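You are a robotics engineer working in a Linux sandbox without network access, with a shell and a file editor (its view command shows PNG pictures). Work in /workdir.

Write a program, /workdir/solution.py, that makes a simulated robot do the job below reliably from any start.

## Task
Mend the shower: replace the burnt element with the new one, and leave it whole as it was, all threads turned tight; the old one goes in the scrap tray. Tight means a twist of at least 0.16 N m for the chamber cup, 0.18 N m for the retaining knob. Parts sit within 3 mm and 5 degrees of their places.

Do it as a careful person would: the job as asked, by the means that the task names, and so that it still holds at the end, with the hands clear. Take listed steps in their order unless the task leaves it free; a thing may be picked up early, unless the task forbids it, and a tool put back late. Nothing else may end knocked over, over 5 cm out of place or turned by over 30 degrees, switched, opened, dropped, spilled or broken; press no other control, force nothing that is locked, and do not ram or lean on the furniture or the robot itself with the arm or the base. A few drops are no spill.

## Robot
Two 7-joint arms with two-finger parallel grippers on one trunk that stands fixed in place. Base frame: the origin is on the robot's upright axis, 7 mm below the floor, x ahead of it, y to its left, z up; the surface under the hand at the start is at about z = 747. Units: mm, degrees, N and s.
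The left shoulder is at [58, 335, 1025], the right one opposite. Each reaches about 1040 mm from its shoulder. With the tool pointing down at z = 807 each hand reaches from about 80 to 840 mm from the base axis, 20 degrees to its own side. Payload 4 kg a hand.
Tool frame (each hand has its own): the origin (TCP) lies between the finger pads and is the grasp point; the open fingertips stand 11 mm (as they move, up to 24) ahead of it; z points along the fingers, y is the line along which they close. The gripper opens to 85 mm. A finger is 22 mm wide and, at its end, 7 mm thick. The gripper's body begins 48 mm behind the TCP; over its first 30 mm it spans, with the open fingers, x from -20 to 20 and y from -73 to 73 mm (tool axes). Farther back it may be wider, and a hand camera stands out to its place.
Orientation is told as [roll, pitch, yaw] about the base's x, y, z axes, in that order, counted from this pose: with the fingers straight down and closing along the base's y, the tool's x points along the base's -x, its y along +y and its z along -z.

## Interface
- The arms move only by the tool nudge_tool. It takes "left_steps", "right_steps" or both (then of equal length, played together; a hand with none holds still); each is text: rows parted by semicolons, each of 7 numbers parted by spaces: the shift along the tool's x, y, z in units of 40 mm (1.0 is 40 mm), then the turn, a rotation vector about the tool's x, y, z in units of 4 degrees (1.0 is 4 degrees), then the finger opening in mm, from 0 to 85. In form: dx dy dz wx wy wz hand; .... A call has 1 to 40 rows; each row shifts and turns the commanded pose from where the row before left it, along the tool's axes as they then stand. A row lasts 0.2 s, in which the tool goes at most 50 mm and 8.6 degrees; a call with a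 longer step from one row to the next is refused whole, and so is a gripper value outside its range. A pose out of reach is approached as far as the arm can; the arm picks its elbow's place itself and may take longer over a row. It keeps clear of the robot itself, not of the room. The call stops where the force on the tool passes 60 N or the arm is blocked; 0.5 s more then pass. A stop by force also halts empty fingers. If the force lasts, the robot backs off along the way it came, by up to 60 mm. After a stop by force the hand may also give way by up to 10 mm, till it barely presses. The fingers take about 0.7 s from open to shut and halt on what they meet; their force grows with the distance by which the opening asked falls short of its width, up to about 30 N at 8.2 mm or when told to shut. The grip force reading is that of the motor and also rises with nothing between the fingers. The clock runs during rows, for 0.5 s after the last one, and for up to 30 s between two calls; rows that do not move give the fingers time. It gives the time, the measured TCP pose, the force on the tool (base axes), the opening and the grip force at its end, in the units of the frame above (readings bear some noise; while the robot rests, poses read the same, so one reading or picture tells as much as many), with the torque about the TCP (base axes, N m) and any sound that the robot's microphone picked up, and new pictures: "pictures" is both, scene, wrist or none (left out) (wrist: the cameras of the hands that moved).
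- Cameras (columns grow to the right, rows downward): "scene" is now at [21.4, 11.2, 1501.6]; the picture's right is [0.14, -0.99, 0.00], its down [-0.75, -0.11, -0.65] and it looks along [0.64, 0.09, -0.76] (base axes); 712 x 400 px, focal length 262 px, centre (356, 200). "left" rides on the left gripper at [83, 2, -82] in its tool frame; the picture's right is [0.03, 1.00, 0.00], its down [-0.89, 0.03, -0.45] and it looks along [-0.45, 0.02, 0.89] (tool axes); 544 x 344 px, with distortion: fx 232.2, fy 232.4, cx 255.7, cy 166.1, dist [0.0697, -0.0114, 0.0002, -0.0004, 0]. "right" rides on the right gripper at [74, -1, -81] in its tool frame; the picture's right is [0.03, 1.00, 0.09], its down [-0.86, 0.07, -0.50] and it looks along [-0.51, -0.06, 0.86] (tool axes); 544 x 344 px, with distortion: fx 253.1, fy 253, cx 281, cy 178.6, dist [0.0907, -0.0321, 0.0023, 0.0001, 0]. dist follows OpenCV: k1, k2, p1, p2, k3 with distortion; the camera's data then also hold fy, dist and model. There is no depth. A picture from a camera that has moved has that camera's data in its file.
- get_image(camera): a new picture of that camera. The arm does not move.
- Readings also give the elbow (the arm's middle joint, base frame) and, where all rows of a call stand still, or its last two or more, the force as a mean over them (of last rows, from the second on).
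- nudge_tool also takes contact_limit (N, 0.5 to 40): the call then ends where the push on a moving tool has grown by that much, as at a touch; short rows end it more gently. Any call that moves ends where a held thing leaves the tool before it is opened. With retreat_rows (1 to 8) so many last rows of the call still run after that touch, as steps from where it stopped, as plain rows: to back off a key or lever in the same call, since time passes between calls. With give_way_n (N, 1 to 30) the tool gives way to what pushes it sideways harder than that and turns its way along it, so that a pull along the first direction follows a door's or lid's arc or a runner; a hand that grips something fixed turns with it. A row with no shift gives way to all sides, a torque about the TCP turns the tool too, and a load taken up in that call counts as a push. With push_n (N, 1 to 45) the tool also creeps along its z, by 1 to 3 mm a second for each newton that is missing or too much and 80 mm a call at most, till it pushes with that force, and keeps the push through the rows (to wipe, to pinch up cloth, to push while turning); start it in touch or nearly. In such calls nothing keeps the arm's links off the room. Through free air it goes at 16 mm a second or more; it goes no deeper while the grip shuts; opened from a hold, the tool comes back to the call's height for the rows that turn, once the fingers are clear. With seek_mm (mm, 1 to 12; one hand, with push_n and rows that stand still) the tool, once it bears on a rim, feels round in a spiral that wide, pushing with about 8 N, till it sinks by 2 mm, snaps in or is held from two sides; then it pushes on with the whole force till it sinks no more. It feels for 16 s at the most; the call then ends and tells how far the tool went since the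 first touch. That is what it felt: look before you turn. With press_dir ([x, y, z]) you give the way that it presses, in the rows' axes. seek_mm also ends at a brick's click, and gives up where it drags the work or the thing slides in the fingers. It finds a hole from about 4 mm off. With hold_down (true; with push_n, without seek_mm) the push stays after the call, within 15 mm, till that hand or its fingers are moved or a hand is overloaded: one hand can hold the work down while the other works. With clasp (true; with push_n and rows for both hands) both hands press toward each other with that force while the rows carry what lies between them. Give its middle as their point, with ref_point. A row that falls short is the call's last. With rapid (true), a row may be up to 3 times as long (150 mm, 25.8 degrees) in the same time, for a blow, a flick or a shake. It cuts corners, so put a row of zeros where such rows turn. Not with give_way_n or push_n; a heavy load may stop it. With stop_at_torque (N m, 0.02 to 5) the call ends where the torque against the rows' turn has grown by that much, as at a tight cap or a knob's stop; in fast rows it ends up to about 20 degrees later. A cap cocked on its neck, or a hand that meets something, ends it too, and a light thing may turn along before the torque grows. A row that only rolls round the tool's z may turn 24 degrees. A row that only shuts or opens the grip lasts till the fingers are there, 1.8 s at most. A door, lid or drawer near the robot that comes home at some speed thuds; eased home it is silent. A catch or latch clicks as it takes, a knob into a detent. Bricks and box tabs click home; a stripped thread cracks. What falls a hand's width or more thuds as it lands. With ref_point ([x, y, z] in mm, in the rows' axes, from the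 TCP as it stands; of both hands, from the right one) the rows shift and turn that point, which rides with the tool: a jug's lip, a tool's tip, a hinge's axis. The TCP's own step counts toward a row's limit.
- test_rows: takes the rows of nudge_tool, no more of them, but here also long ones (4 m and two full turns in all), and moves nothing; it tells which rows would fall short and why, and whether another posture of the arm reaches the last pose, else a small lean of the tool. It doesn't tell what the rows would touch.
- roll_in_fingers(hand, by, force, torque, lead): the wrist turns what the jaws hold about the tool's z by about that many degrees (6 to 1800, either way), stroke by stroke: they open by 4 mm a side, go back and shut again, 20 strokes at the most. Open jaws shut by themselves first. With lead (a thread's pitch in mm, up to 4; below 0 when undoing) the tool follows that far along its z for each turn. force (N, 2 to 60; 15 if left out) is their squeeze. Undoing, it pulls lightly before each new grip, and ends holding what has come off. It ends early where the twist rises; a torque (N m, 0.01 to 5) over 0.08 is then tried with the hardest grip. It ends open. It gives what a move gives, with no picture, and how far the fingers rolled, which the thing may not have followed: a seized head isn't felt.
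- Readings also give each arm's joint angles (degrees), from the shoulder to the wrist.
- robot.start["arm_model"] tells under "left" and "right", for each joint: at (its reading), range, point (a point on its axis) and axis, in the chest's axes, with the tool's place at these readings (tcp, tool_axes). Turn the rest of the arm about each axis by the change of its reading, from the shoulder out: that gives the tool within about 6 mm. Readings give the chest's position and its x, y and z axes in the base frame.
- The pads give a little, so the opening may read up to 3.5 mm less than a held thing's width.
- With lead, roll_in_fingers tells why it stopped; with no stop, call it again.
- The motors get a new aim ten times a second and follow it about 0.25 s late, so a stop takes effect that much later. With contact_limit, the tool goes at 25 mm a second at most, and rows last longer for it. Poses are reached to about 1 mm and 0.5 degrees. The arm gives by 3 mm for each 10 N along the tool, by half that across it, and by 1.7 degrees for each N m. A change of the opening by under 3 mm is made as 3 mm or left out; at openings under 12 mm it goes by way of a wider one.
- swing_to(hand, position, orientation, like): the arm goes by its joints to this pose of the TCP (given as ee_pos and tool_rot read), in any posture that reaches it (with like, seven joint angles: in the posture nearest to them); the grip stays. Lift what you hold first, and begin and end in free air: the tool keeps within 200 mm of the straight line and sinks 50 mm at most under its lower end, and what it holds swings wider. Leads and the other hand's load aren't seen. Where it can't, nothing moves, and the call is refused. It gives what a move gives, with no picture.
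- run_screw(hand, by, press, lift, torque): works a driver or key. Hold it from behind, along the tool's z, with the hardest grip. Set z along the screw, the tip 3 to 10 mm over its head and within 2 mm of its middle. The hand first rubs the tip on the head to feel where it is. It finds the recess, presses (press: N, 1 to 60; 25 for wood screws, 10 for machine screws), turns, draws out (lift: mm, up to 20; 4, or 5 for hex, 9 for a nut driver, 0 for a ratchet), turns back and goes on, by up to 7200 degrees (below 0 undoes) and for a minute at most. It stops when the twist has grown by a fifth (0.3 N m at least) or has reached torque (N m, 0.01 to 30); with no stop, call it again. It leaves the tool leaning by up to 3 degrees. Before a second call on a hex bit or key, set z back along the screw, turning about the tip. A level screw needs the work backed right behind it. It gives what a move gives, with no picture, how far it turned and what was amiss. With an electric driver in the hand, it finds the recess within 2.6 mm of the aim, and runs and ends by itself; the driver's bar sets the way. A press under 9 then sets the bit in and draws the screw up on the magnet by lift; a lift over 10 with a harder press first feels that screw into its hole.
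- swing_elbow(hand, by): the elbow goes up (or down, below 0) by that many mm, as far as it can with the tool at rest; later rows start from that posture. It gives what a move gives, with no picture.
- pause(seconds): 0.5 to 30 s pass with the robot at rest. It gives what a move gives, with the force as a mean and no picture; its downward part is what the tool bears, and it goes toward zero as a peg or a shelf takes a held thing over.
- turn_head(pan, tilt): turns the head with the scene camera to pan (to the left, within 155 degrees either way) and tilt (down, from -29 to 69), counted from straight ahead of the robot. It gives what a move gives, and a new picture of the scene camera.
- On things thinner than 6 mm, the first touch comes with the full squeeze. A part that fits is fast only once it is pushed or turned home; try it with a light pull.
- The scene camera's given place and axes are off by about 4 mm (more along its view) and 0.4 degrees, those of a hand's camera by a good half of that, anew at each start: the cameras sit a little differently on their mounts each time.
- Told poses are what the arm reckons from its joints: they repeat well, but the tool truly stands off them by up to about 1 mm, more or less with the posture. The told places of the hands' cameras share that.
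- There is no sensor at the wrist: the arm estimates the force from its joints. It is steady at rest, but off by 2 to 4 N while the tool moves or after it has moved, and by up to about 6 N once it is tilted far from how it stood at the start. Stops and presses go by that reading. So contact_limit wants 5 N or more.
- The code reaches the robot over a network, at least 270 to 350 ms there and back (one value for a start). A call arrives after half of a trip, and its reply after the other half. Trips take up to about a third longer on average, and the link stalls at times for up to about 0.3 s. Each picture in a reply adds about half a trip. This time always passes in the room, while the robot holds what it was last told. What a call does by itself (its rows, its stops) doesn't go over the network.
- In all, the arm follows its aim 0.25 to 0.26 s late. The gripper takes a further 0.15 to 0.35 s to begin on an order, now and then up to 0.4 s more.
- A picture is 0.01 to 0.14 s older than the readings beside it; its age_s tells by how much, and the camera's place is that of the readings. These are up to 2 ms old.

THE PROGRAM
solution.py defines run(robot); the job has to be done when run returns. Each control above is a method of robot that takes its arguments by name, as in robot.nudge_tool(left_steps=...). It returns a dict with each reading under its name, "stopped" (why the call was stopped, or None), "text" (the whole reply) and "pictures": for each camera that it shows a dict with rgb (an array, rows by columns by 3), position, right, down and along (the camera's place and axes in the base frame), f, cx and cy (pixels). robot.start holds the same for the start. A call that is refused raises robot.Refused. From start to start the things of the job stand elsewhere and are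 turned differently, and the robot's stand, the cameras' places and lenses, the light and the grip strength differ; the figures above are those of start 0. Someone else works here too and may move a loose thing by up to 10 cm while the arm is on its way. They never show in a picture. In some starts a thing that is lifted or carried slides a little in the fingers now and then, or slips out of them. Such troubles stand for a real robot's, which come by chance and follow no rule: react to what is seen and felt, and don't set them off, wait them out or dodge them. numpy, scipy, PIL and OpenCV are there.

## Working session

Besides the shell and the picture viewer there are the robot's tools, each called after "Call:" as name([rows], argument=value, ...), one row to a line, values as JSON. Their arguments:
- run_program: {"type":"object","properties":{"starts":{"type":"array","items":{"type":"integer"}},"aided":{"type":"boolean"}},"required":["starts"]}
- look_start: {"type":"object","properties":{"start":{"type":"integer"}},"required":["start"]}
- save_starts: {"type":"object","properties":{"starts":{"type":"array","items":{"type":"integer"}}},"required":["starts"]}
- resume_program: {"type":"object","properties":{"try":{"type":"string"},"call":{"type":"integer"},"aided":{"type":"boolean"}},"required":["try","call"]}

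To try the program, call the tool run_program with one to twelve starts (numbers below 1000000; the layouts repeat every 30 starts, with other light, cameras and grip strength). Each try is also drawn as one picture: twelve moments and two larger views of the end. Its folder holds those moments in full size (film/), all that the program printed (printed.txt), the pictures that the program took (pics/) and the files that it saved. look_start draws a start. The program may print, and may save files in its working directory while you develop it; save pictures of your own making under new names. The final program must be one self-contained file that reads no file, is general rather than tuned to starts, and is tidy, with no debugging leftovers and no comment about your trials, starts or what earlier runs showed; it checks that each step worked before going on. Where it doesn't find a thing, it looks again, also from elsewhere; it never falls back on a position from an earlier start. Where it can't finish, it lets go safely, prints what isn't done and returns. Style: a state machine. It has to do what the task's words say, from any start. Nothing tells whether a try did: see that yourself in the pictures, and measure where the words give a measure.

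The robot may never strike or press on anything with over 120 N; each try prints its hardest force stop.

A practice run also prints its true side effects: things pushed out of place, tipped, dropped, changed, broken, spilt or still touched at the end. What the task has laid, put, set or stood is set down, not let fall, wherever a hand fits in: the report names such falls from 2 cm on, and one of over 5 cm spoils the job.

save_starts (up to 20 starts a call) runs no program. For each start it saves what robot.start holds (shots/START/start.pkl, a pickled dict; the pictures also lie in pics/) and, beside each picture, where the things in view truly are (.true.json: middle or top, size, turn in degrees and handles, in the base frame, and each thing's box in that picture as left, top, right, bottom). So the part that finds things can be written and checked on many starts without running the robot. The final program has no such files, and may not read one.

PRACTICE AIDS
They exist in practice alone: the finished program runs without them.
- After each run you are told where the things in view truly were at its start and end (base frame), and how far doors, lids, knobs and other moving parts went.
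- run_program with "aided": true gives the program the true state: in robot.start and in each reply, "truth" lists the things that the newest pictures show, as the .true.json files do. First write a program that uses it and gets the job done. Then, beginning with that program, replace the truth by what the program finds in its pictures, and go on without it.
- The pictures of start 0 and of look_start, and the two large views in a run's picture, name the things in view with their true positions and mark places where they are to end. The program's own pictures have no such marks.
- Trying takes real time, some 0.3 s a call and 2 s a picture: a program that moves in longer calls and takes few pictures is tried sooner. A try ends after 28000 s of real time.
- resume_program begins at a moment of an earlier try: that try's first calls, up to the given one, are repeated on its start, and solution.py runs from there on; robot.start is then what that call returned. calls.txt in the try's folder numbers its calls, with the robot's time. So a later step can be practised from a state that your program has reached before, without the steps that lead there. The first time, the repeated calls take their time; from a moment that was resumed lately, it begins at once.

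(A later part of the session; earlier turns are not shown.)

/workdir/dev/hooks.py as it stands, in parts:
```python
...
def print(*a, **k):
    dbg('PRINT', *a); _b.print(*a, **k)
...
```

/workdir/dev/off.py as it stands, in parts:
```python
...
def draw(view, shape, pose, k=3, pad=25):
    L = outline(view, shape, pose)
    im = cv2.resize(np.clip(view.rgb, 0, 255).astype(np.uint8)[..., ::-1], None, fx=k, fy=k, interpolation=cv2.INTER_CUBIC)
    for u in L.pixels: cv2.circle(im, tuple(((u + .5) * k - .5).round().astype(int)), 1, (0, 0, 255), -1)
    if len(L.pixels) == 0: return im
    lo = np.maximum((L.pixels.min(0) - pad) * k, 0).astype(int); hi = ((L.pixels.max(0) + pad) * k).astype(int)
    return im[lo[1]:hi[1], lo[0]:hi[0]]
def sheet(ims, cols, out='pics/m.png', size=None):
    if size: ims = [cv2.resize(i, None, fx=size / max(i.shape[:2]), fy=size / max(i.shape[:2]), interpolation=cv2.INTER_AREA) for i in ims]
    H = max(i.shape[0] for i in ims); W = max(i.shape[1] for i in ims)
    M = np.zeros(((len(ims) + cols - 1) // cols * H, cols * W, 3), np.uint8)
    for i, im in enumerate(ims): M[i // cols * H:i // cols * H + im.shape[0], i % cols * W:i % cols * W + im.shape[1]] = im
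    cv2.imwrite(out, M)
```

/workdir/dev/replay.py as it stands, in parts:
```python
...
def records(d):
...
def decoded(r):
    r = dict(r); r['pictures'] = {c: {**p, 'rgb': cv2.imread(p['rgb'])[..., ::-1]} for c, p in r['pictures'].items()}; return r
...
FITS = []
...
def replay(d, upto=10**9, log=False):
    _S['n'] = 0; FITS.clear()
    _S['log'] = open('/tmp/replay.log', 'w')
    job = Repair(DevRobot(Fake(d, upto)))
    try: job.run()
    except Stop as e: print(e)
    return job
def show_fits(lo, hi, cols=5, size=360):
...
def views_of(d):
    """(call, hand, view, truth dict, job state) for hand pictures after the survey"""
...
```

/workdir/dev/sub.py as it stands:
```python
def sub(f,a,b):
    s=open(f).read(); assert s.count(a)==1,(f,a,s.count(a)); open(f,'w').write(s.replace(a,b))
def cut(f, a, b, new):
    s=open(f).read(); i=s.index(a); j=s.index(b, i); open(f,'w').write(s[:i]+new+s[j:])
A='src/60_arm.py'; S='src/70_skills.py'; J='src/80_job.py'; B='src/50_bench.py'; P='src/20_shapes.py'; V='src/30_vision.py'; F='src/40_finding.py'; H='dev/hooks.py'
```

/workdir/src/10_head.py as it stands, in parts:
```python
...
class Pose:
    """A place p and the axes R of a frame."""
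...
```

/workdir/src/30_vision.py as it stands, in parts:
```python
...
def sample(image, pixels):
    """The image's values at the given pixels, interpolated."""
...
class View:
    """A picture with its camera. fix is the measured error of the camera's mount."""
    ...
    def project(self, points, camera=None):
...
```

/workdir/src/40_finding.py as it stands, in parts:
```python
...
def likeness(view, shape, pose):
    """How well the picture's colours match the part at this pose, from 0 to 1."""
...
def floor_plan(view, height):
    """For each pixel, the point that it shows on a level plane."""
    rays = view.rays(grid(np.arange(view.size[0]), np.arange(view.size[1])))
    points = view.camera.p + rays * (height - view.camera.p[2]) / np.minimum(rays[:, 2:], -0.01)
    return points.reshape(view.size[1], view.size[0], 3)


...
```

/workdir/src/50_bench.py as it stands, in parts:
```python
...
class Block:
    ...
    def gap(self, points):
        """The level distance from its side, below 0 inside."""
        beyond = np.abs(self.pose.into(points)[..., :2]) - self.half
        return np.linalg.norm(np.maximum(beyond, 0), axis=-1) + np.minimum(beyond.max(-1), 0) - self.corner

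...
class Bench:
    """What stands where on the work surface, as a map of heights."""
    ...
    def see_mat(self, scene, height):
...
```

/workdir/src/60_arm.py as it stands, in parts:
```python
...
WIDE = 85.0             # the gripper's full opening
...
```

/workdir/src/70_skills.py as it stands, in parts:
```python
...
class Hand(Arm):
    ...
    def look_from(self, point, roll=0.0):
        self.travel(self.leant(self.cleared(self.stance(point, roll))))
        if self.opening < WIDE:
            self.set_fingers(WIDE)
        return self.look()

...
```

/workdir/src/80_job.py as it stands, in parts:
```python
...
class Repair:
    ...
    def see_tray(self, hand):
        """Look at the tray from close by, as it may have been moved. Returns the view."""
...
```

```bash
cd /workdir && python3 - <<'EOF'
exec(open('dev/sub.py').read())
sub(S,"if self.opening < WIDE:","if self.opening < WIDE and not self.load:")
EOF
dev/l 022_start109 | head -20; dev/l 022_start106 | head -14; dev/l 022_start110 | tail -32; dev/l 022_start118 | tail -22 | head -10
cat > /tmp/a.py <<'EOF'
exec(open('/workdir/dev/replay.py').read())
job = replay('runs/022_start109', 26)
for n, views, shape, pose, r in FITS: print(n, len(views), r.pose.p, '%.3f sup %.2f holes %d' % (r.scale, r.support, r.holes))
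show_fits(18, 26, cols=5, size=300)
EOF
python3 /tmp/a.py
```

```text
[0 0] STATE look_around
[3 18] tray [775.56 198.73 768.  ] [64.34 50.73] True T:[790.0, 202.0, 749.0] yaw -103.0 tilt None z None size 121.0
[3 18] bench [622.25 -29.29 752.75] 0.0 mat [799.16 -49.45 750.  ] [321.02 263.92] leaflet gap 243 [234.65  95.24] 
[16 44] touch height-top 5.28
[16 44] survey [646.9  -32.03 881.6 ] scale 0.931 0.929 D 115.3 [1.14 1.98 2.02] [198.88 190.05 165.94] sup 0.88 T:[646.0, -33.0, 869.0] yaw -110.0 tilt 0 z [856.0, 882.0] size 30.0 T:[646.0, -33.0, 837.0] yaw -110.0 tilt 0 z [818.0, 856.0] size 115.
[25 64] PRINT look_around: what the right camera shows is not the closed shower
[27 68] STATE look_around
[30 78] tray [777.58 198.77 768.  ] [64.62 50.18] True T:[790.0, 202.0, 749.0] yaw -103.0 tilt None z None size 121.0
[30 78] bench [635.82 -30.82 740.98] 0.0 mat [802.15 -49.6  750.  ] [321.36 265.29] leaflet gap 232 [234.29  95.78] 
[43 104] touch height-top 2.16
[43 104] survey [646.59 -32.11 881.89] scale 0.927 0.927 D 114.9 [1.46 2.56 1.97] [220.22 210.19 184.38] sup 0.87 T:[646.0, -33.0, 869.0] yaw -110.0 tilt 0 z [856.0, 882.0] size 30.0 T:[646.0, -33.0, 837.0] yaw -110.0 tilt 0 z [818.0, 856.0] size 115
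[52 124] PRINT look_around: what the right camera shows is not the closed shower
[54 127] STATE look_around
[57 138] tray [772.34 198.35 768.  ] [64.79 50.49] True T:[790.0, 202.0, 749.0] yaw -103.0 tilt None z None size 121.0
[57 138] bench [630.47 -31.4  743.24] 0.0 mat [800.21 -49.68 750.  ] [320.98 266.61] leaflet gap 233 [233.68  98.12] 
[70 165] touch height-top 0.52
[70 165] survey [646.58 -31.98 881.69] scale 0.929 0.929 D 115.2 [1.23 2.5  1.65] [199.35 192.1  167.39] sup 0.88 T:[646.0, -33.0, 869.0] yaw -110.0 tilt 0 z [856.0, 882.0] size 30.0 T:[646.0, -33.0, 837.0] yaw -110.0 tilt 0 z [818.0, 856.0] size 115
[79 185] PRINT look_around: what the right camera shows is not the closed shower
[81 188] STATE look_around
[84 199] tray [777.58 201.15 768.  ] [64.98 50.05] True T:[790.0, 202.0, 749.0] yaw -103.0 tilt None z None size 121.0
[0 0] STATE look_around
[3 18] tray [740.94 208.99 768.  ] [31.56 60.09] False T:[760.0, 223.0, 749.0] yaw -62.0 tilt None z None size 119.0
[3 18] PRINT look_around: the scrap tray is not in view
[5 21] STATE look_around
[8 25] tray [737.   208.89 768.  ] [26.92 61.29] False T:[760.0, 223.0, 749.0] yaw -62.0 tilt None z None size 119.0
[8 25] PRINT look_around: the scrap tray is not in view
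[10 28] STATE look_around
[13 32] tray [760.05 220.62 768.  ] [53.23 60.5 ] True T:[760.0, 223.0, 749.0] yaw -62.0 tilt None z None size 119.0
[13 32] bench [636.56 -28.32 739.79] 0.0 mat [784.32 -26.94 750.  ] [273.86 343.38] leaflet gap 220 [ 97.04 230.61] 
[26 60] touch height-top 0.66
[26 60] survey [627.87 -26.54 885.19] scale 0.963 0.963 D 119.4 [ 1.08 -1.1  -1.69] [199.89 175.02 161.39] sup 0.88 T:[628.0, -26.0, 872.0] yaw -79.0 tilt 0 z [859.0, 885.0] size 31.0 T:[628.0, -26.0, 839.0] yaw -79.0 tilt 0 z [820.0, 859.0] size 119
[40 91] touch height-top 2.32
[40 91] survey [628.06 -26.53 885.26] scale 0.954 0.954 D 118.2 [ 1.74 -0.21 -1.32] [179.93 167.71 159.16] sup 0.91 T:[628.0, -26.0, 872.0] yaw -79.0 tilt 0 z [859.0, 885.0] size 31.0 T:[628.0, -26.0, 839.0] yaw -79.0 tilt 0 z [820.0, 859.0] size 119
[40 91] tray [752.26 221.83 763.75] [52.83 60.3 ] True T:[760.0, 223.0, 756.0] yaw -62.0 tilt 0 z [745.0, 767.0] size 127.0
[344 825] measure knob [495.51   9.9  747.88] [-0.4  -0.92  0.  ] sup 0.42 holes 0 [0.64, 0.57] T:[494.0, 10.0, 748.0] yaw 171.0 tilt 0 z [735.0, 762.0] size 31.0
[362 870]    free fit [758.81 -18.8  784.15] [-0.1   1.    0.02] sup 0.70
[362 870] measure knob [758.89 -18.6  784.97] [-0.1   0.99  0.  ] sup 0.64 holes 0 [0.3, 0.27] T:[494.0, 10.0, 748.0] yaw 171.0 tilt 0 z [735.0, 762.0] size 31.0
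[362 870] PRINT close_shower: the knob lies where it can't be gripped
[364 873] STATE close_shower
[368 879] see_shower [0.04 0.   0.28] sup 1.00 holes 58 T:[694.0, -27.0, 783.0] yaw -84.0 tilt 0 z [746.0, 821.0] size 145.0
[368 879] shows blue [np.float32(0.0021238793), np.float32(0.0023155361)]
[372 887]    free fit [759.36 -15.01 796.56] [-0.12  0.98 -0.15] sup 0.68
[372 887] measure knob [759.36 -15.01 796.56] [-0.12  0.98 -0.15] sup 0.68 holes 0 [0.3, 0.27] T:[494.0, 10.0, 748.0] yaw 171.0 tilt 0 z [735.0, 762.0] size 31.0
[372 887] PRINT close_shower: the knob lies where it can't be gripped
[374 891] STATE close_shower
[378 897] see_shower [ 0.09  0.07 -0.25] sup 1.00 holes 59 T:[694.0, -27.0, 783.0] yaw -84.0 tilt 0 z [746.0, 821.0] size 145.0
[378 897] shows blue [np.float32(0.0019531907), np.float32(0.0024687778)]
[382 905]    free fit [767.5  -10.65 857.63] [-0.    0.1   0.99] sup 0.55
[382 905] measure knob [767.34 -10.16 857.16] [0. 0. 1.] sup 0.46 holes 0 [0.23, 0.24] T:[494.0, 10.0, 748.0] yaw 171.0 tilt 0 z [735.0, 762.0] size 31.0
[386 913]    free fit [760.24 -17.28 793.61] [-0.1   0.97 -0.2 ] sup 0.72
[386 913] measure knob [760.33 -18.93 791.49] [-0.12  0.99  0.  ] sup 0.64 holes 0 [0.28, 0.28] T:[494.0, 10.0, 748.0] yaw 171.0 tilt 0 z [735.0, 762.0] size 31.0
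[386 913] PRINT close_shower: the knob lies where it can't be gripped
[388 916] STATE close_shower
[392 923] see_shower [-0.09 -0.12 -0.7 ] sup 1.00 holes 59 T:[694.0, -27.0, 783.0] yaw -84.0 tilt 0 z [746.0, 821.0] size 145.0
[392 923] shows blue [np.float32(0.0024121224), np.float32(0.0021906616)]
[396 931]    free fit [763.54 -20.36 816.49] [-0.17  0.67 -0.72] sup 0.68
[396 931] measure knob [763.54 -20.36 816.49] [-0.17  0.67 -0.72] sup 0.68 holes 0 [0.28, 0.28] T:[494.0, 10.0, 748.0] yaw 171.0 tilt 0 z [735.0, 762.0] size 31.0
[396 931] PRINT close_shower: the knob lies where it can't be gripped
[398 934] STATE close_shower
[402 941] see_shower [0.09 0.01 0.71] sup 1.00 holes 59 T:[694.0, -27.0, 783.0] yaw -84.0 tilt 0 z [746.0, 821.0] size 145.0
[402 941] shows blue [np.float32(0.002693472), np.float32(0.0021079541)]
[406 948]    free fit [763.66 -20.26 816.62] [-0.14  0.6  -0.79] sup 0.64
[406 948] measure knob [763.66 -20.26 816.62] [-0.14  0.6  -0.79] sup 0.64 holes 0 [0.28, 0.27] T:[494.0, 10.0, 748.0] yaw 171.0 tilt 0 z [735.0, 762.0] size 31.0
[406 948] PRINT close_shower: the knob lies where it can't be gripped
[409 956] PRINT Not done: leave the shower closed and tight
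[409 956] END
[30 74] STATE stand_new_element
[36 88]    free fit [ 649.9  -237.12  758.24] [0.09 0.99 0.05] sup 0.80
[36 88] measure new element [ 649.87 -237.07  758.  ] [0.09 0.99 0.09] sup 0.79 holes 0 [0.53, 0.44] T:[650.0, -237.0, 757.0] yaw -169.0 tilt 86 z [737.0, 777.0] size 30.0
[36 88] PRINT stand_new_element: the new element lies where it can't be gripped
[38 91] STATE stand_new_element
[42 98]    free fit [ 649.93 -237.17  758.31] [0.09 1.   0.05] sup 0.77
[42 98] measure new element [ 649.89 -237.24  758.24] [0.09 0.99 0.09] sup 0.78 holes 0 [0.44, 0.51] T:[650.0, -237.0, 757.0] yaw -169.0 tilt 86 z [737.0, 777.0] size 30.0
[42 98] PRINT stand_new_element: the new element lies where it can't be gripped
[44 101] STATE stand_new_element
[48 108]    free fit [ 649.91 -237.24  758.47] [0.09 1.   0.05] sup 0.82
look_around: what the right camera shows is not the closed shower
stop at 27
3 1 [631.93 -30.22 743.48] 1.000 sup 0.60 holes 0
3 1 [622.25 -29.29 752.75] 1.000 sup 0.70 holes 0
3 1 [827.04  78.43 750.2 ] 1.000 sup 0.45 holes 1
3 1 [916.93  50.91 762.36] 1.000 sup 0.34 holes 0
5 1 [657.27 -39.4  745.33] 1.000 sup 0.46 holes 16
5 1 [664.22 -39.23 753.62] 1.000 sup 0.29 holes 4
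5 1 [618.9  -23.9  744.01] 1.000 sup 0.33 holes 4
5 1 [720.06 -50.94 741.71] 1.000 sup 0.32 holes 3
5 1 [649.85 -31.77 740.02] 0.948 sup 0.98 holes 60
11 4 [646.9  -32.03 740.06] 0.982 sup 0.88 holes 59
16 4 [646.75 -31.94 745.62] 0.980 sup 0.88 holes 59
19 1 [640.13 -31.19 723.2 ] 1.000 sup 0.99 holes 63
19 1 [642.2  -24.15 749.76] 1.000 sup 0.39 holes 8
19 1 [624.75 -29.59 745.65] 1.000 sup 0.21 holes 6
19 1 [717.53 -39.13 741.45] 1.000 sup 0.21 holes 3
19 1 [640.33 -31.01 723.16] 1.000 sup 0.98 holes 63
25 4 [639.44 -32.31 748.18] 0.927 sup 0.50 holes 32
```

View /workdir/pics/m.png

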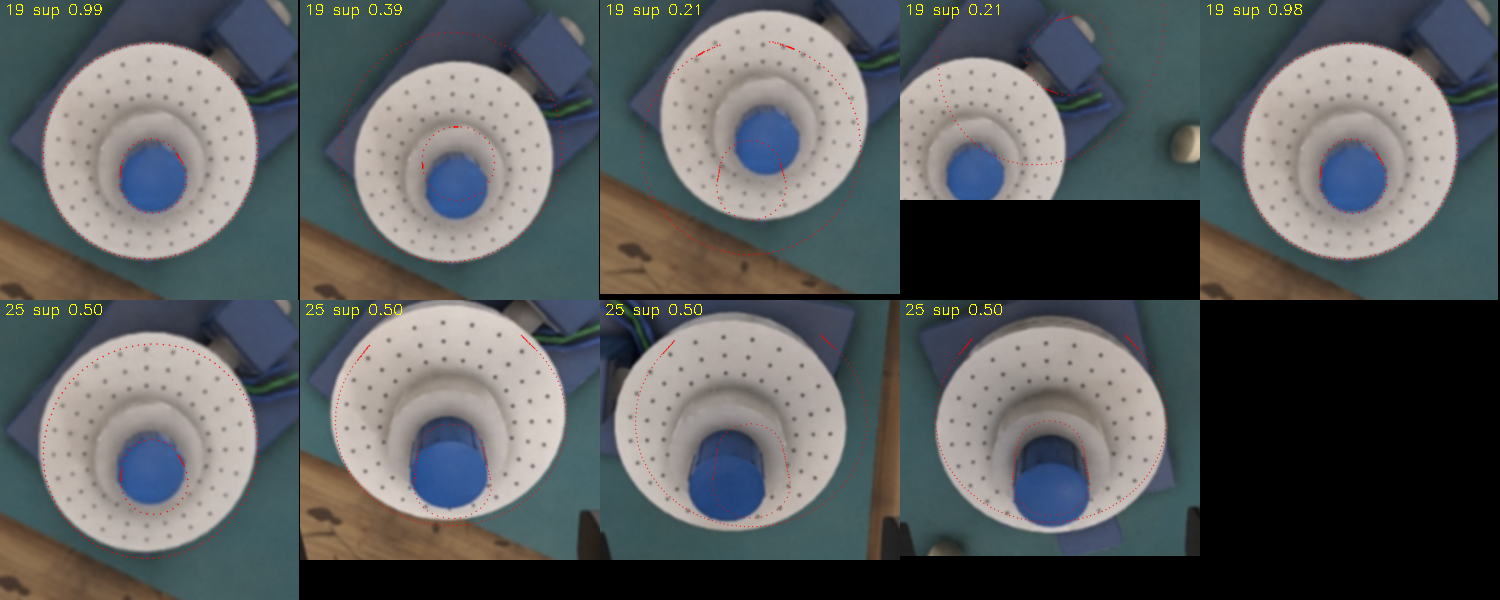

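```bash
cd /workdir && dev/l 022_start110 | grep -A12 "The cup took" | cut -c1-200; cat > /tmp/a.py <<'EOF'
exec(open('/workdir/dev/replay.py').read())
job = replay('runs/022_start110', 336)
F=[f for f in FITS if f[0]>=322 and f[2].height<30]
for n, views, shape, pose, r in F: print(n, len(views), r.pose.p, r.pose.axis, '%.3f sup %.2f' % (r.scale, r.support), likeness(views[0], shape, r.pose))
FITS[:] = F[:14]
show_fits(0, 1000, cols=7, size=220)
EOF
python3 /tmp/a.py; ls runs/022_start106/pics | head
```

```text
[290 713] PRINT The cup took a twist of 0.43 N m.
[297 726] touch height-top -0.69
[297 726] STATE close_shower
[301 734] see_shower [ 0.03 -0.09  0.59] sup 1.00 holes 0 T:[694.0, -27.0, 783.0] yaw -84.0 tilt 0 z [746.0, 821.0] size 145.0
[301 734] shows char [np.float32(0.060400907), np.float32(0.0042690346)]
[305 742]    free fit [ 715.45 -288.32  764.8 ] [-0.  0.  1.] sup 0.96
[305 742] measure plate [ 715.49 -288.35  764.77] [0. 0. 1.] sup 0.95 holes 55 [0.8, 0.7] T:[715.0, -288.0, 765.0] yaw -95.0 tilt 0 z [746.0, 784.0] size 120.0
[309 752] shut plate w-width -0.6 off [-0.28  0.93 18.54]
[313 758] shut plate w-width -0.6 off [-0.66 -0.35 18.64]
[314 758] base plate T: off(tool) [-0.46  0.33 -0.24] tilt 0/0
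[316 762] hold plate T: off(tool) [-0.01  0.26  0.06] tilt 0/0
[319 774] offer plate over -0.3 foot off [0.16 0.28 0.  ]
[321 777] STATE close_shower
stop at 204
000_left.json
000_left.png
000_right.json
000_right.png
000_scene.json
000_scene.png
005_scene.json
005_scene.png
011_scene.json
011_scene.pngTraceback (most recent call last):
  File "/tmp/a.py", line 6, in <module>
    show_fits(0, 1000, cols=7, size=220)
    ~~~~~~~~~^^^^^^^^^^^^^^^^^^^^^^^^^^^
  File "<string>", line 45, in show_fits
  File "<string>", line 25, in sheet
ValueError: max() iterable argument is empty
```

View /workdir/pics/m.png

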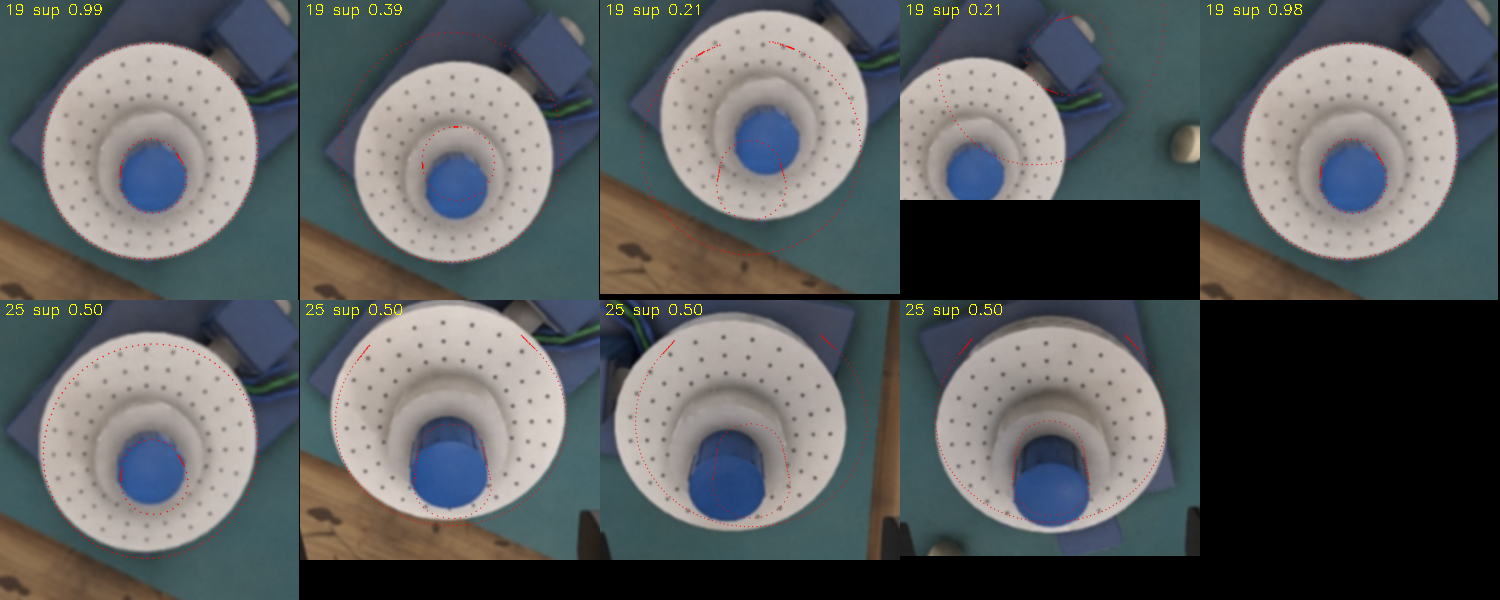

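```bash
cd /workdir && dev/l 022_start110 322 346 | grep -v -e track -e nudge | cut -c1-200; cat > /tmp/a.py <<'EOF'
exec(open('/workdir/dev/replay.py').read())
ims=[]
for n,h,v,T,job in views_of('runs/022_start110'):
    if 326<=n<=345 and 'retaining knob' in T:
        part=job['parts']['knob']; t=T['retaining knob']
        pose=Pose(np.array(t['centre'])-Z*part.shape.height/2)
        print(n, part.pose.p, pose.p, likeness(v,part.shape,pose))
        ims.append(draw(v,part.shape,pose))
ims.append(cv2.imread('runs/022_start106/pics/005_scene.png'))
sheet(ims,5,size=330)
EOF
python3 /tmp/a.py
```

```text
[324 782]   . get_image {'camera': 'right'}
[326 786]   . get_image {'camera': 'right'}
[326 786] see_shower [0.46 0.44 0.45] sup 1.00 holes 59 T:[694.0, -27.0, 783.0] yaw -84.0 tilt 0 z [746.0, 821.0] size 145.0
[326 786] shows blue [np.float32(0.0019374304), np.float32(0.0024307845)]
[328 790]   . get_image {'camera': 'right'}
[328 790] guess [481.46   2.78 742.32] [0.99 0.03 0.14] sup 0.46 score 0.34
[328 790] guess [508.1    2.68 745.03] [-0.99 -0.04 -0.15] sup 0.44 score 0.33
[328 790] guess [507.61   1.65 741.1 ] [-0.98 -0.15 -0.16] sup 0.38 score 0.29
[328 790] guess [480.96  -3.1  736.26] [0.97 0.17 0.16] sup 0.41 score 0.31
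[330 795]   . get_image {'camera': 'right'}
[330 795]    free fit [494.7   10.28 746.48] [0.99 0.05 0.11] sup 0.46
[330 795] measure knob [494.97  10.38 746.52] [ 1.   -0.01  0.  ] sup 0.42 holes 0 [0.59, 0.61] T:[494.0, 10.0, 748.0] yaw 171.0 tilt 0 z [735.0, 762.0] size 31.0
[332 798]   . get_image {'camera': 'right'}
[332 798] guess [495.09  24.94 751.02] [ 0.28 -0.95 -0.1 ] sup 0.55 score 0.38
[332 798] guess [505.03  -0.55 747.32] [-0.3   0.94  0.13] sup 0.54 score 0.36
[332 798] guess [499.82  -4.44 744.93] [0.1  0.99 0.08] sup 0.40 score 0.28
[332 798] guess [502.52  22.42 747.1 ] [-0.1  -0.99 -0.08] sup 0.40 score 0.28
[334 803]   . get_image {'camera': 'right'}
[334 803]    free fit [498.89  12.06 748.88] [ 0.32 -0.94 -0.09] sup 0.45
[334 803] measure knob [499.13  11.75 748.88] [ 0.28 -0.96  0.  ] sup 0.33 holes 0 [0.7, 0.46] T:[494.0, 10.0, 748.0] yaw 171.0 tilt 0 z [735.0, 762.0] size 31.0
[336 807]   . get_image {'camera': 'right'}
[336 807] guess [491.5   -3.31 745.32] [-0.04  0.99 -0.1 ] sup 0.65 score 0.39
[336 807] guess [491.17  23.53 743.24] [ 0.03 -0.99  0.11] sup 0.65 score 0.39
[336 807] guess [496.03  24.   745.88] [-0.24 -0.97 -0.05] sup 0.57 score 0.33
[336 807] guess [489.63  -2.21 747.37] [0.18 0.98 0.09] sup 0.67 score 0.41
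[338 812]   . get_image {'camera': 'right'}
[338 812] guess [480.81   6.54 748.42] [ 0.99 -0.11 -0.04] sup 0.37 score 0.25
[338 812] guess [508.09   2.92 746.34] [-0.99 -0.04 -0.17] sup 0.52 score 0.37
[338 812] guess [507.42  -0.01 742.29] [-0.97 -0.07 -0.22] sup 0.53 score 0.40
[338 812] guess [481.14  -1.79 736.79] [0.97 0.08 0.22] sup 0.47 score 0.34
[340 816]   . get_image {'camera': 'right'}
[340 816]    free fit [494.57   9.63 745.97] [-0.99 -0.07 -0.11] sup 0.46
[340 816] measure knob [494.65  10.54 747.1 ] [-1.    0.01  0.  ] sup 0.48 holes 0 [0.57, 0.59] T:[494.0, 10.0, 748.0] yaw 171.0 tilt 0 z [735.0, 762.0] size 31.0
[342 819]   . get_image {'camera': 'right'}
[342 819] guess [498.04  -3.98 756.46] [0.02 1.   0.04] sup 0.45 score 0.29
[342 819] guess [498.65  23.07 757.6 ] [-0.02 -1.   -0.04] sup 0.45 score 0.29
[342 819] guess [509.27  22.92 739.15] [-0.28 -0.95  0.12] sup 0.55 score 0.41
[342 819] guess [497.86  24.85 749.89] [ 0.32 -0.94 -0.14] sup 0.58 score 0.41
[344 825]   . get_image {'camera': 'right'}
[344 825]    free fit [496.99   9.8  749.77] [-0.37 -0.93 -0.04] sup 0.41
[344 825] measure knob [495.51   9.9  747.88] [-0.4  -0.92  0.  ] sup 0.42 holes 0 [0.64, 0.57] T:[494.0, 10.0, 748.0] yaw 171.0 tilt 0 z [735.0, 762.0] size 31.0
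[344 825] guess [741.28 -73.92 769.81] [ 1.    0.07 -0.  ] sup 0.50 score 0.10
[344 825] guess [768.22 -71.76 770.7 ] [-1.   -0.09 -0.04] sup 0.48 score 0.10
[344 825] guess [743.37 -82.04 768.69] [0.73 0.68 0.04] sup 0.33 score 0.07
[344 825] guess [761.26 -62.43 769.3 ] [-0.6  -0.78 -0.17] sup 0.44 score 0.08
326 [493.99  10.39 736.82] [494.    10.   734.46] 0.5563434934177413
328 [493.99  10.39 736.82] [494.    10.   734.46] 0.6284729165815065
330 [493.99  10.39 736.82] [494.    10.   734.46] 0.6251715749701442
332 [493.99  10.39 736.82] [494.    10.   734.46] 0.6251384011381732
334 [493.99  10.39 736.82] [494.    10.   734.46] 0.6133390017336193
336 [493.99  10.39 736.82] [494.    10.   734.46] 0.5429118754096192
338 [493.99  10.39 736.82] [494.    10.   734.46] 0.6261876302932757
340 [493.99  10.39 736.82] [494.    10.   734.46] 0.6151307083161771
342 [493.99  10.39 736.82] [494.    10.   734.46] 0.6387469170141499
344 [493.99  10.39 736.82] [494.    10.   734.46] 0.6213994670614349
```

View /workdir/pics/m.png

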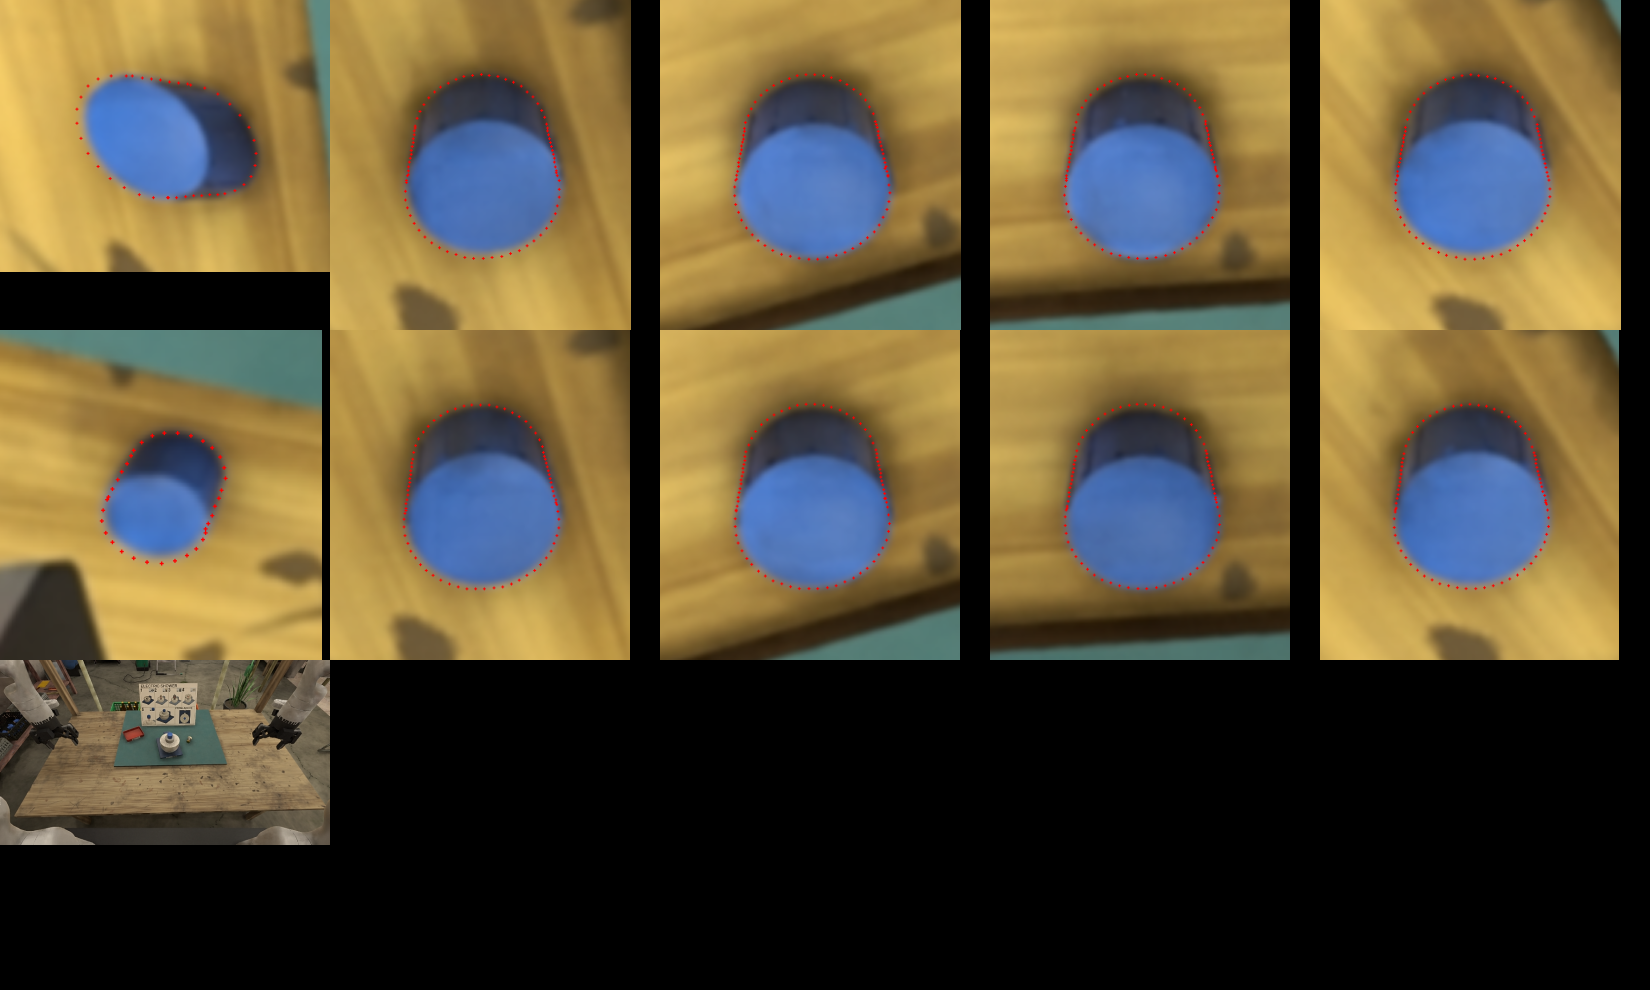

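View /workdir/runs/022_start106/pics/005_scene.png

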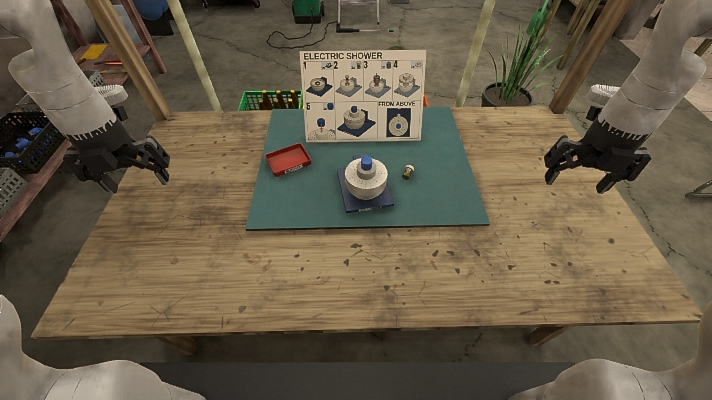

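```bash
cd /workdir && cat > /tmp/a.py <<'EOF'
exec(open('/workdir/dev/replay.py').read())
ims=[]
for d in sorted(glob.glob('runs/02[12]_*')):
    for name,k,r in records(d):
        if name=='turn_head':
            scene=View(decoded(r)['pictures']['scene']); b=Bench()
            T={t['name']:t for t in r['truth']}; c=np.array(T['spray plate'].get('centre',T['spray plate'].get('top')),float); c[2]=750
            px=scene.project(c+np.array([[-90,200,0],[-90,-250,0],[150,-300,0],[200,0,0],[350,300,0],[-250,0,0],[0,-500,0]]))
            red,blue,br=sample(scene.redness,px),sample(scene.blueness,px),sample(scene.brightness,px)
            teal = (scene.redness < -0.2) & (scene.blueness > 0.05)
            b.see_mat(scene,750)
            print(d[-8:], b.mat.pose.p.round(), b.mat.half.round(), red, blue, br, b.see_tray(scene))
            break
EOF
python3 /tmp/a.py; ls shots | tr '\n' ' '; ls shots/1 shots/1/pics
```

```text
_start18 [766.  -7. 750.] [271. 348.] [-0.4  -0.34 -0.39 -0.36 -0.34  0.19  0.18] [ 0.22  0.18  0.22  0.2   0.2  -0.2  -0.19] [-0.32 -0.28 -0.31 -0.57 -0.34 -0.07  0.02] True
_start26 [747.  -2. 750.] [339. 255.] [ 0.26 -0.28 -0.36 -0.34 -0.33  0.24  0.25] [-0.31  0.15  0.2   0.18  0.17 -0.31 -0.33] [-0.71 -0.33 -0.33 -0.38 -0.38  0.06  0.04] True
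_start28 [ 767. -125.  750.] [271. 345.] [-0.47 -0.37 -0.45 -0.45 -0.43  0.22  0.2 ] [ 0.21  0.14  0.2   0.21  0.19 -0.42 -0.41] [-0.43 -0.42 -0.4  -0.43 -0.44 -0.23 -0.16] True
1_start3 [777. -26. 750.] [253. 336.] [-0.43 -0.06 -0.48 -0.28 -0.43  0.23  0.26] [ 0.25 -0.05  0.32  0.2   0.26 -0.26 -0.29] [-0.31 -0.95 -0.33 -0.74 -0.35  0.12  0.05] True
1_start5 [773. -57. 750.] [314. 257.] [-0.43 -0.37 -0.21  0.02 -0.38  0.13  0.13] [ 0.23  0.2  -0.02 -0.07  0.2  -0.65 -0.67] [-0.36 -0.38 -0.48  0.04 -0.43 -0.13 -0.2 ] True
1_start7 [788.  -8. 750.] [254. 327.] [-0.36 -0.35 -0.38 -0.04 -0.35  0.11  0.12] [ 0.2   0.2   0.24  0.01  0.2  -0.31 -0.31] [-0.28 -0.34 -0.38 -0.3  -0.3  -0.05 -0.12] True
1_start8 [813.  59. 750.] [264. 338.] [-0.4  -0.41 -0.42 -0.33 -0.38  0.08  0.1 ] [ 0.21  0.21  0.23  0.16  0.2  -0.36 -0.38] [-0.35 -0.34 -0.28 -0.6  -0.35 -0.24 -0.21] True
1_start9 [780. -47. 750.] [268. 334.] [-0.32 -0.32 -0.34 -0.3  -0.3   0.22  0.21] [ 0.22  0.21  0.26  0.22  0.22 -0.33 -0.33] [-0.18 -0.19 -0.16 -0.46 -0.18 -0.03 -0.03] True
start100 [825. -79. 750.] [258. 354.] [ 0.26  0.29 -0.34 -0.37 -0.35  0.28  0.27] [-0.23 -0.22  0.21  0.23  0.21 -0.25 -0.26] [-0.33 -0.34 -0.39 -0.38 -0.34  0.07  0.03] True
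start101 [813. -25. 750.] [333. 277.] [-0.38 -0.35 -0.39 -0.34 -0.37  0.22  0.27] [ 0.23  0.21  0.25  0.21  0.23 -0.2  -0.24] [-0.29 -0.3  -0.35 -0.38 -0.33 -0.03 -0.13] True
start102 [769.  31. 750.] [271. 347.] [-0.35 -0.32 -0.36 -0.31 -0.34  0.09  0.09] [ 0.17  0.16  0.18  0.15  0.17 -0.49 -0.52] [-0.46 -0.56 -0.39 -0.56 -0.44  0.01  0.03] True
start103 [839. -31. 750.] [275. 349.] [-0.36 -0.33 -0.35 -0.39 -0.32  0.11  0.1 ] [ 0.23  0.2   0.22  0.68  0.18 -0.56 -0.58] [-0.3  -0.32 -0.25  0.11 -0.29 -0.22 -0.19] True
start104 [766.  43. 750.] [339. 257.] [-0.43 -0.41 -0.46 -0.31 -0.38  0.08  0.16] [ 0.28  0.25  0.33  0.19  0.24 -0.57 -0.76] [-0.35 -0.39 -0.41 -0.62 -0.34  0.02 -0.29] True
start105 [759.  -4. 750.] [331. 278.] [-0.4  -0.39 -0.39 -0.39 -0.28  0.1   0.15] [ 0.25  0.23  0.24  0.22  0.16 -0.24 -0.28] [-0.31 -0.32 -0.31 -0.47 -0.35 -0.05 -0.15] True
start106 [782. -28. 750.] [273. 343.] [-0.37 -0.34 -0.36 -0.34 -0.34  0.09  0.08] [ 0.23  0.21  0.23  0.21  0.21 -0.23 -0.23] [-0.36 -0.38 -0.28 -0.38 -0.35 -0.05 -0.01] False
start107 [770.  35. 750.] [273. 328.] [-0.28 -0.23 -0.29 -0.27 -0.29  0.17  0.18] [ 0.21  0.15  0.21  0.21  0.22 -0.23 -0.24] [-0.38 -0.57 -0.46 -0.51 -0.41 -0.15 -0.25] True
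start109 [799. -49. 750.] [321. 264.] [-0.36 -0.42 -0.46 -0.43  0.16  0.18  0.24] [ 0.21  0.24  0.29  0.26 -0.31 -0.36 -0.42] [-0.36 -0.35 -0.37 -0.49 -0.36 -0.1  -0.28] True
start110 [786. -30. 750.] [249. 319.] [-0.41 -0.39 -0.43  0.04 -0.12  0.17  0.17] [ 0.25  0.22  0.26 -0.07 -0.54 -0.65 -0.67] [-0.28 -0.29 -0.25 -0.01 -0.24  0.09  0.17] True
start118 [ 772. -110.  750.] [273. 346.] [-0.32 -0.26 -0.34 -0.32 -0.31  0.14  0.13] [ 0.18  0.12  0.18  0.2   0.15 -0.55 -0.53] [-0.36 -0.33 -0.35 -0.35 -0.37 -0.03  0.04] True
start129 [751. -58. 750.] [260. 329.] [-0.4  -0.4  -0.44  0.   -0.36  0.15  0.18] [ 0.24  0.23  0.27 -0.03  0.2  -0.27 -0.29] [-0.27 -0.26 -0.28 -0.12 -0.32 -0.05 -0.17] True
0 1 10 11 12 13 14 15 16 17 18 19 2 20 21 22 23 24 25 26 27 28 29 3 30 31 36 39 4 5 6 60 66 69 7 8 9 shots/1:
pics
start.pkl

shots/1/pics:
000_left.json
000_left.png
000_left.true.json
000_right.json
000_right.png
000_right.true.json
000_scene.json
000_scene.png
000_scene.true.json
```

```bash
cd /workdir && cat > /tmp/a.py <<'EOF'
exec(open('/workdir/dev/replay.py').read())
ims=[]
for d in sorted(glob.glob('runs/02[12]_*')):
    for name,k,r in records(d):
        if name=='turn_head':
            scene=View(decoded(r)['pictures']['scene']); b=Bench()
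            b.see_mat(scene,750)
            T={t['name']:t for t in r['truth']}; t=T['scrap tray']; c=np.array(t.get('centre',t.get('top')),float)
            u,v=scene.project(c).astype(int)
            crop=scene.redness[v-30:v+30,u-40:u+40]
            near = b.mat.gap(floor_plan(scene, 768)) < 120; near[v-35:v+35,u-45:u+45]=0
            print(d[-8:], np.percentile(scene.redness[v-7:v+7,u-10:u+10],[1,10,50,90]), 'elsewhere', np.percentile(scene.redness[near],[99,99.9]))
            ims.append(cv2.applyColorMap(cv2.resize(np.clip(crop*170,0,255).astype(np.uint8),None,fx=3,fy=3,interpolation=0),cv2.COLORMAP_JET))
            break
sheet(ims,7)
EOF
python3 /tmp/a.py
```

```text
_start18 [0.71 0.74 0.81 0.9 ] elsewhere [0.26 0.35]
_start26 [0.75 0.87 0.91 0.95] elsewhere [0.34 0.73]
_start28 [0.12 1.04 1.11 1.17] elsewhere [0.3  0.39]
1_start3 [0.59 0.61 0.67 0.72] elsewhere [0.33 0.43]
1_start5 [-0.02  1.    1.07  1.16] elsewhere [0.39 1.17]
1_start7 [0.75 0.82 0.93 0.99] elsewhere [0.16 0.33]
1_start8 [0.82 0.98 1.02 1.05] elsewhere [0.2  0.98]
1_start9 [0.69 0.72 0.76 0.92] elsewhere [0.32 0.36]
start100 [0.69 0.7  0.81 0.87] elsewhere [0.36 0.5 ]
start101 [0.78 0.83 0.88 1.19] elsewhere [0.33 0.78]
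start102 [0.19 0.67 0.77 0.83] elsewhere [0.16 0.34]
start103 [0.72 0.75 0.82 0.86] elsewhere [0.19 0.26]
start104 [0.79 0.8  0.83 0.91] elsewhere [0.18 1.21]
start105 [0.68 0.77 0.84 0.88] elsewhere [0.2  0.95]
start106 [0.06 0.67 0.73 0.8 ] elsewhere [0.15 0.51]
start107 [-0.29  0.39  0.78  0.95] elsewhere [0.2  0.34]
start109 [0.86 0.91 1.05 1.14] elsewhere [0.31 1.26]
start110 [0.78 0.82 0.96 1.04] elsewhere [0.28 0.57]
start118 [-0.19  0.86  0.99  1.13] elsewhere [0.2  0.31]
start129 [0.78 0.86 0.97 1.06] elsewhere [0.26 0.67]
```

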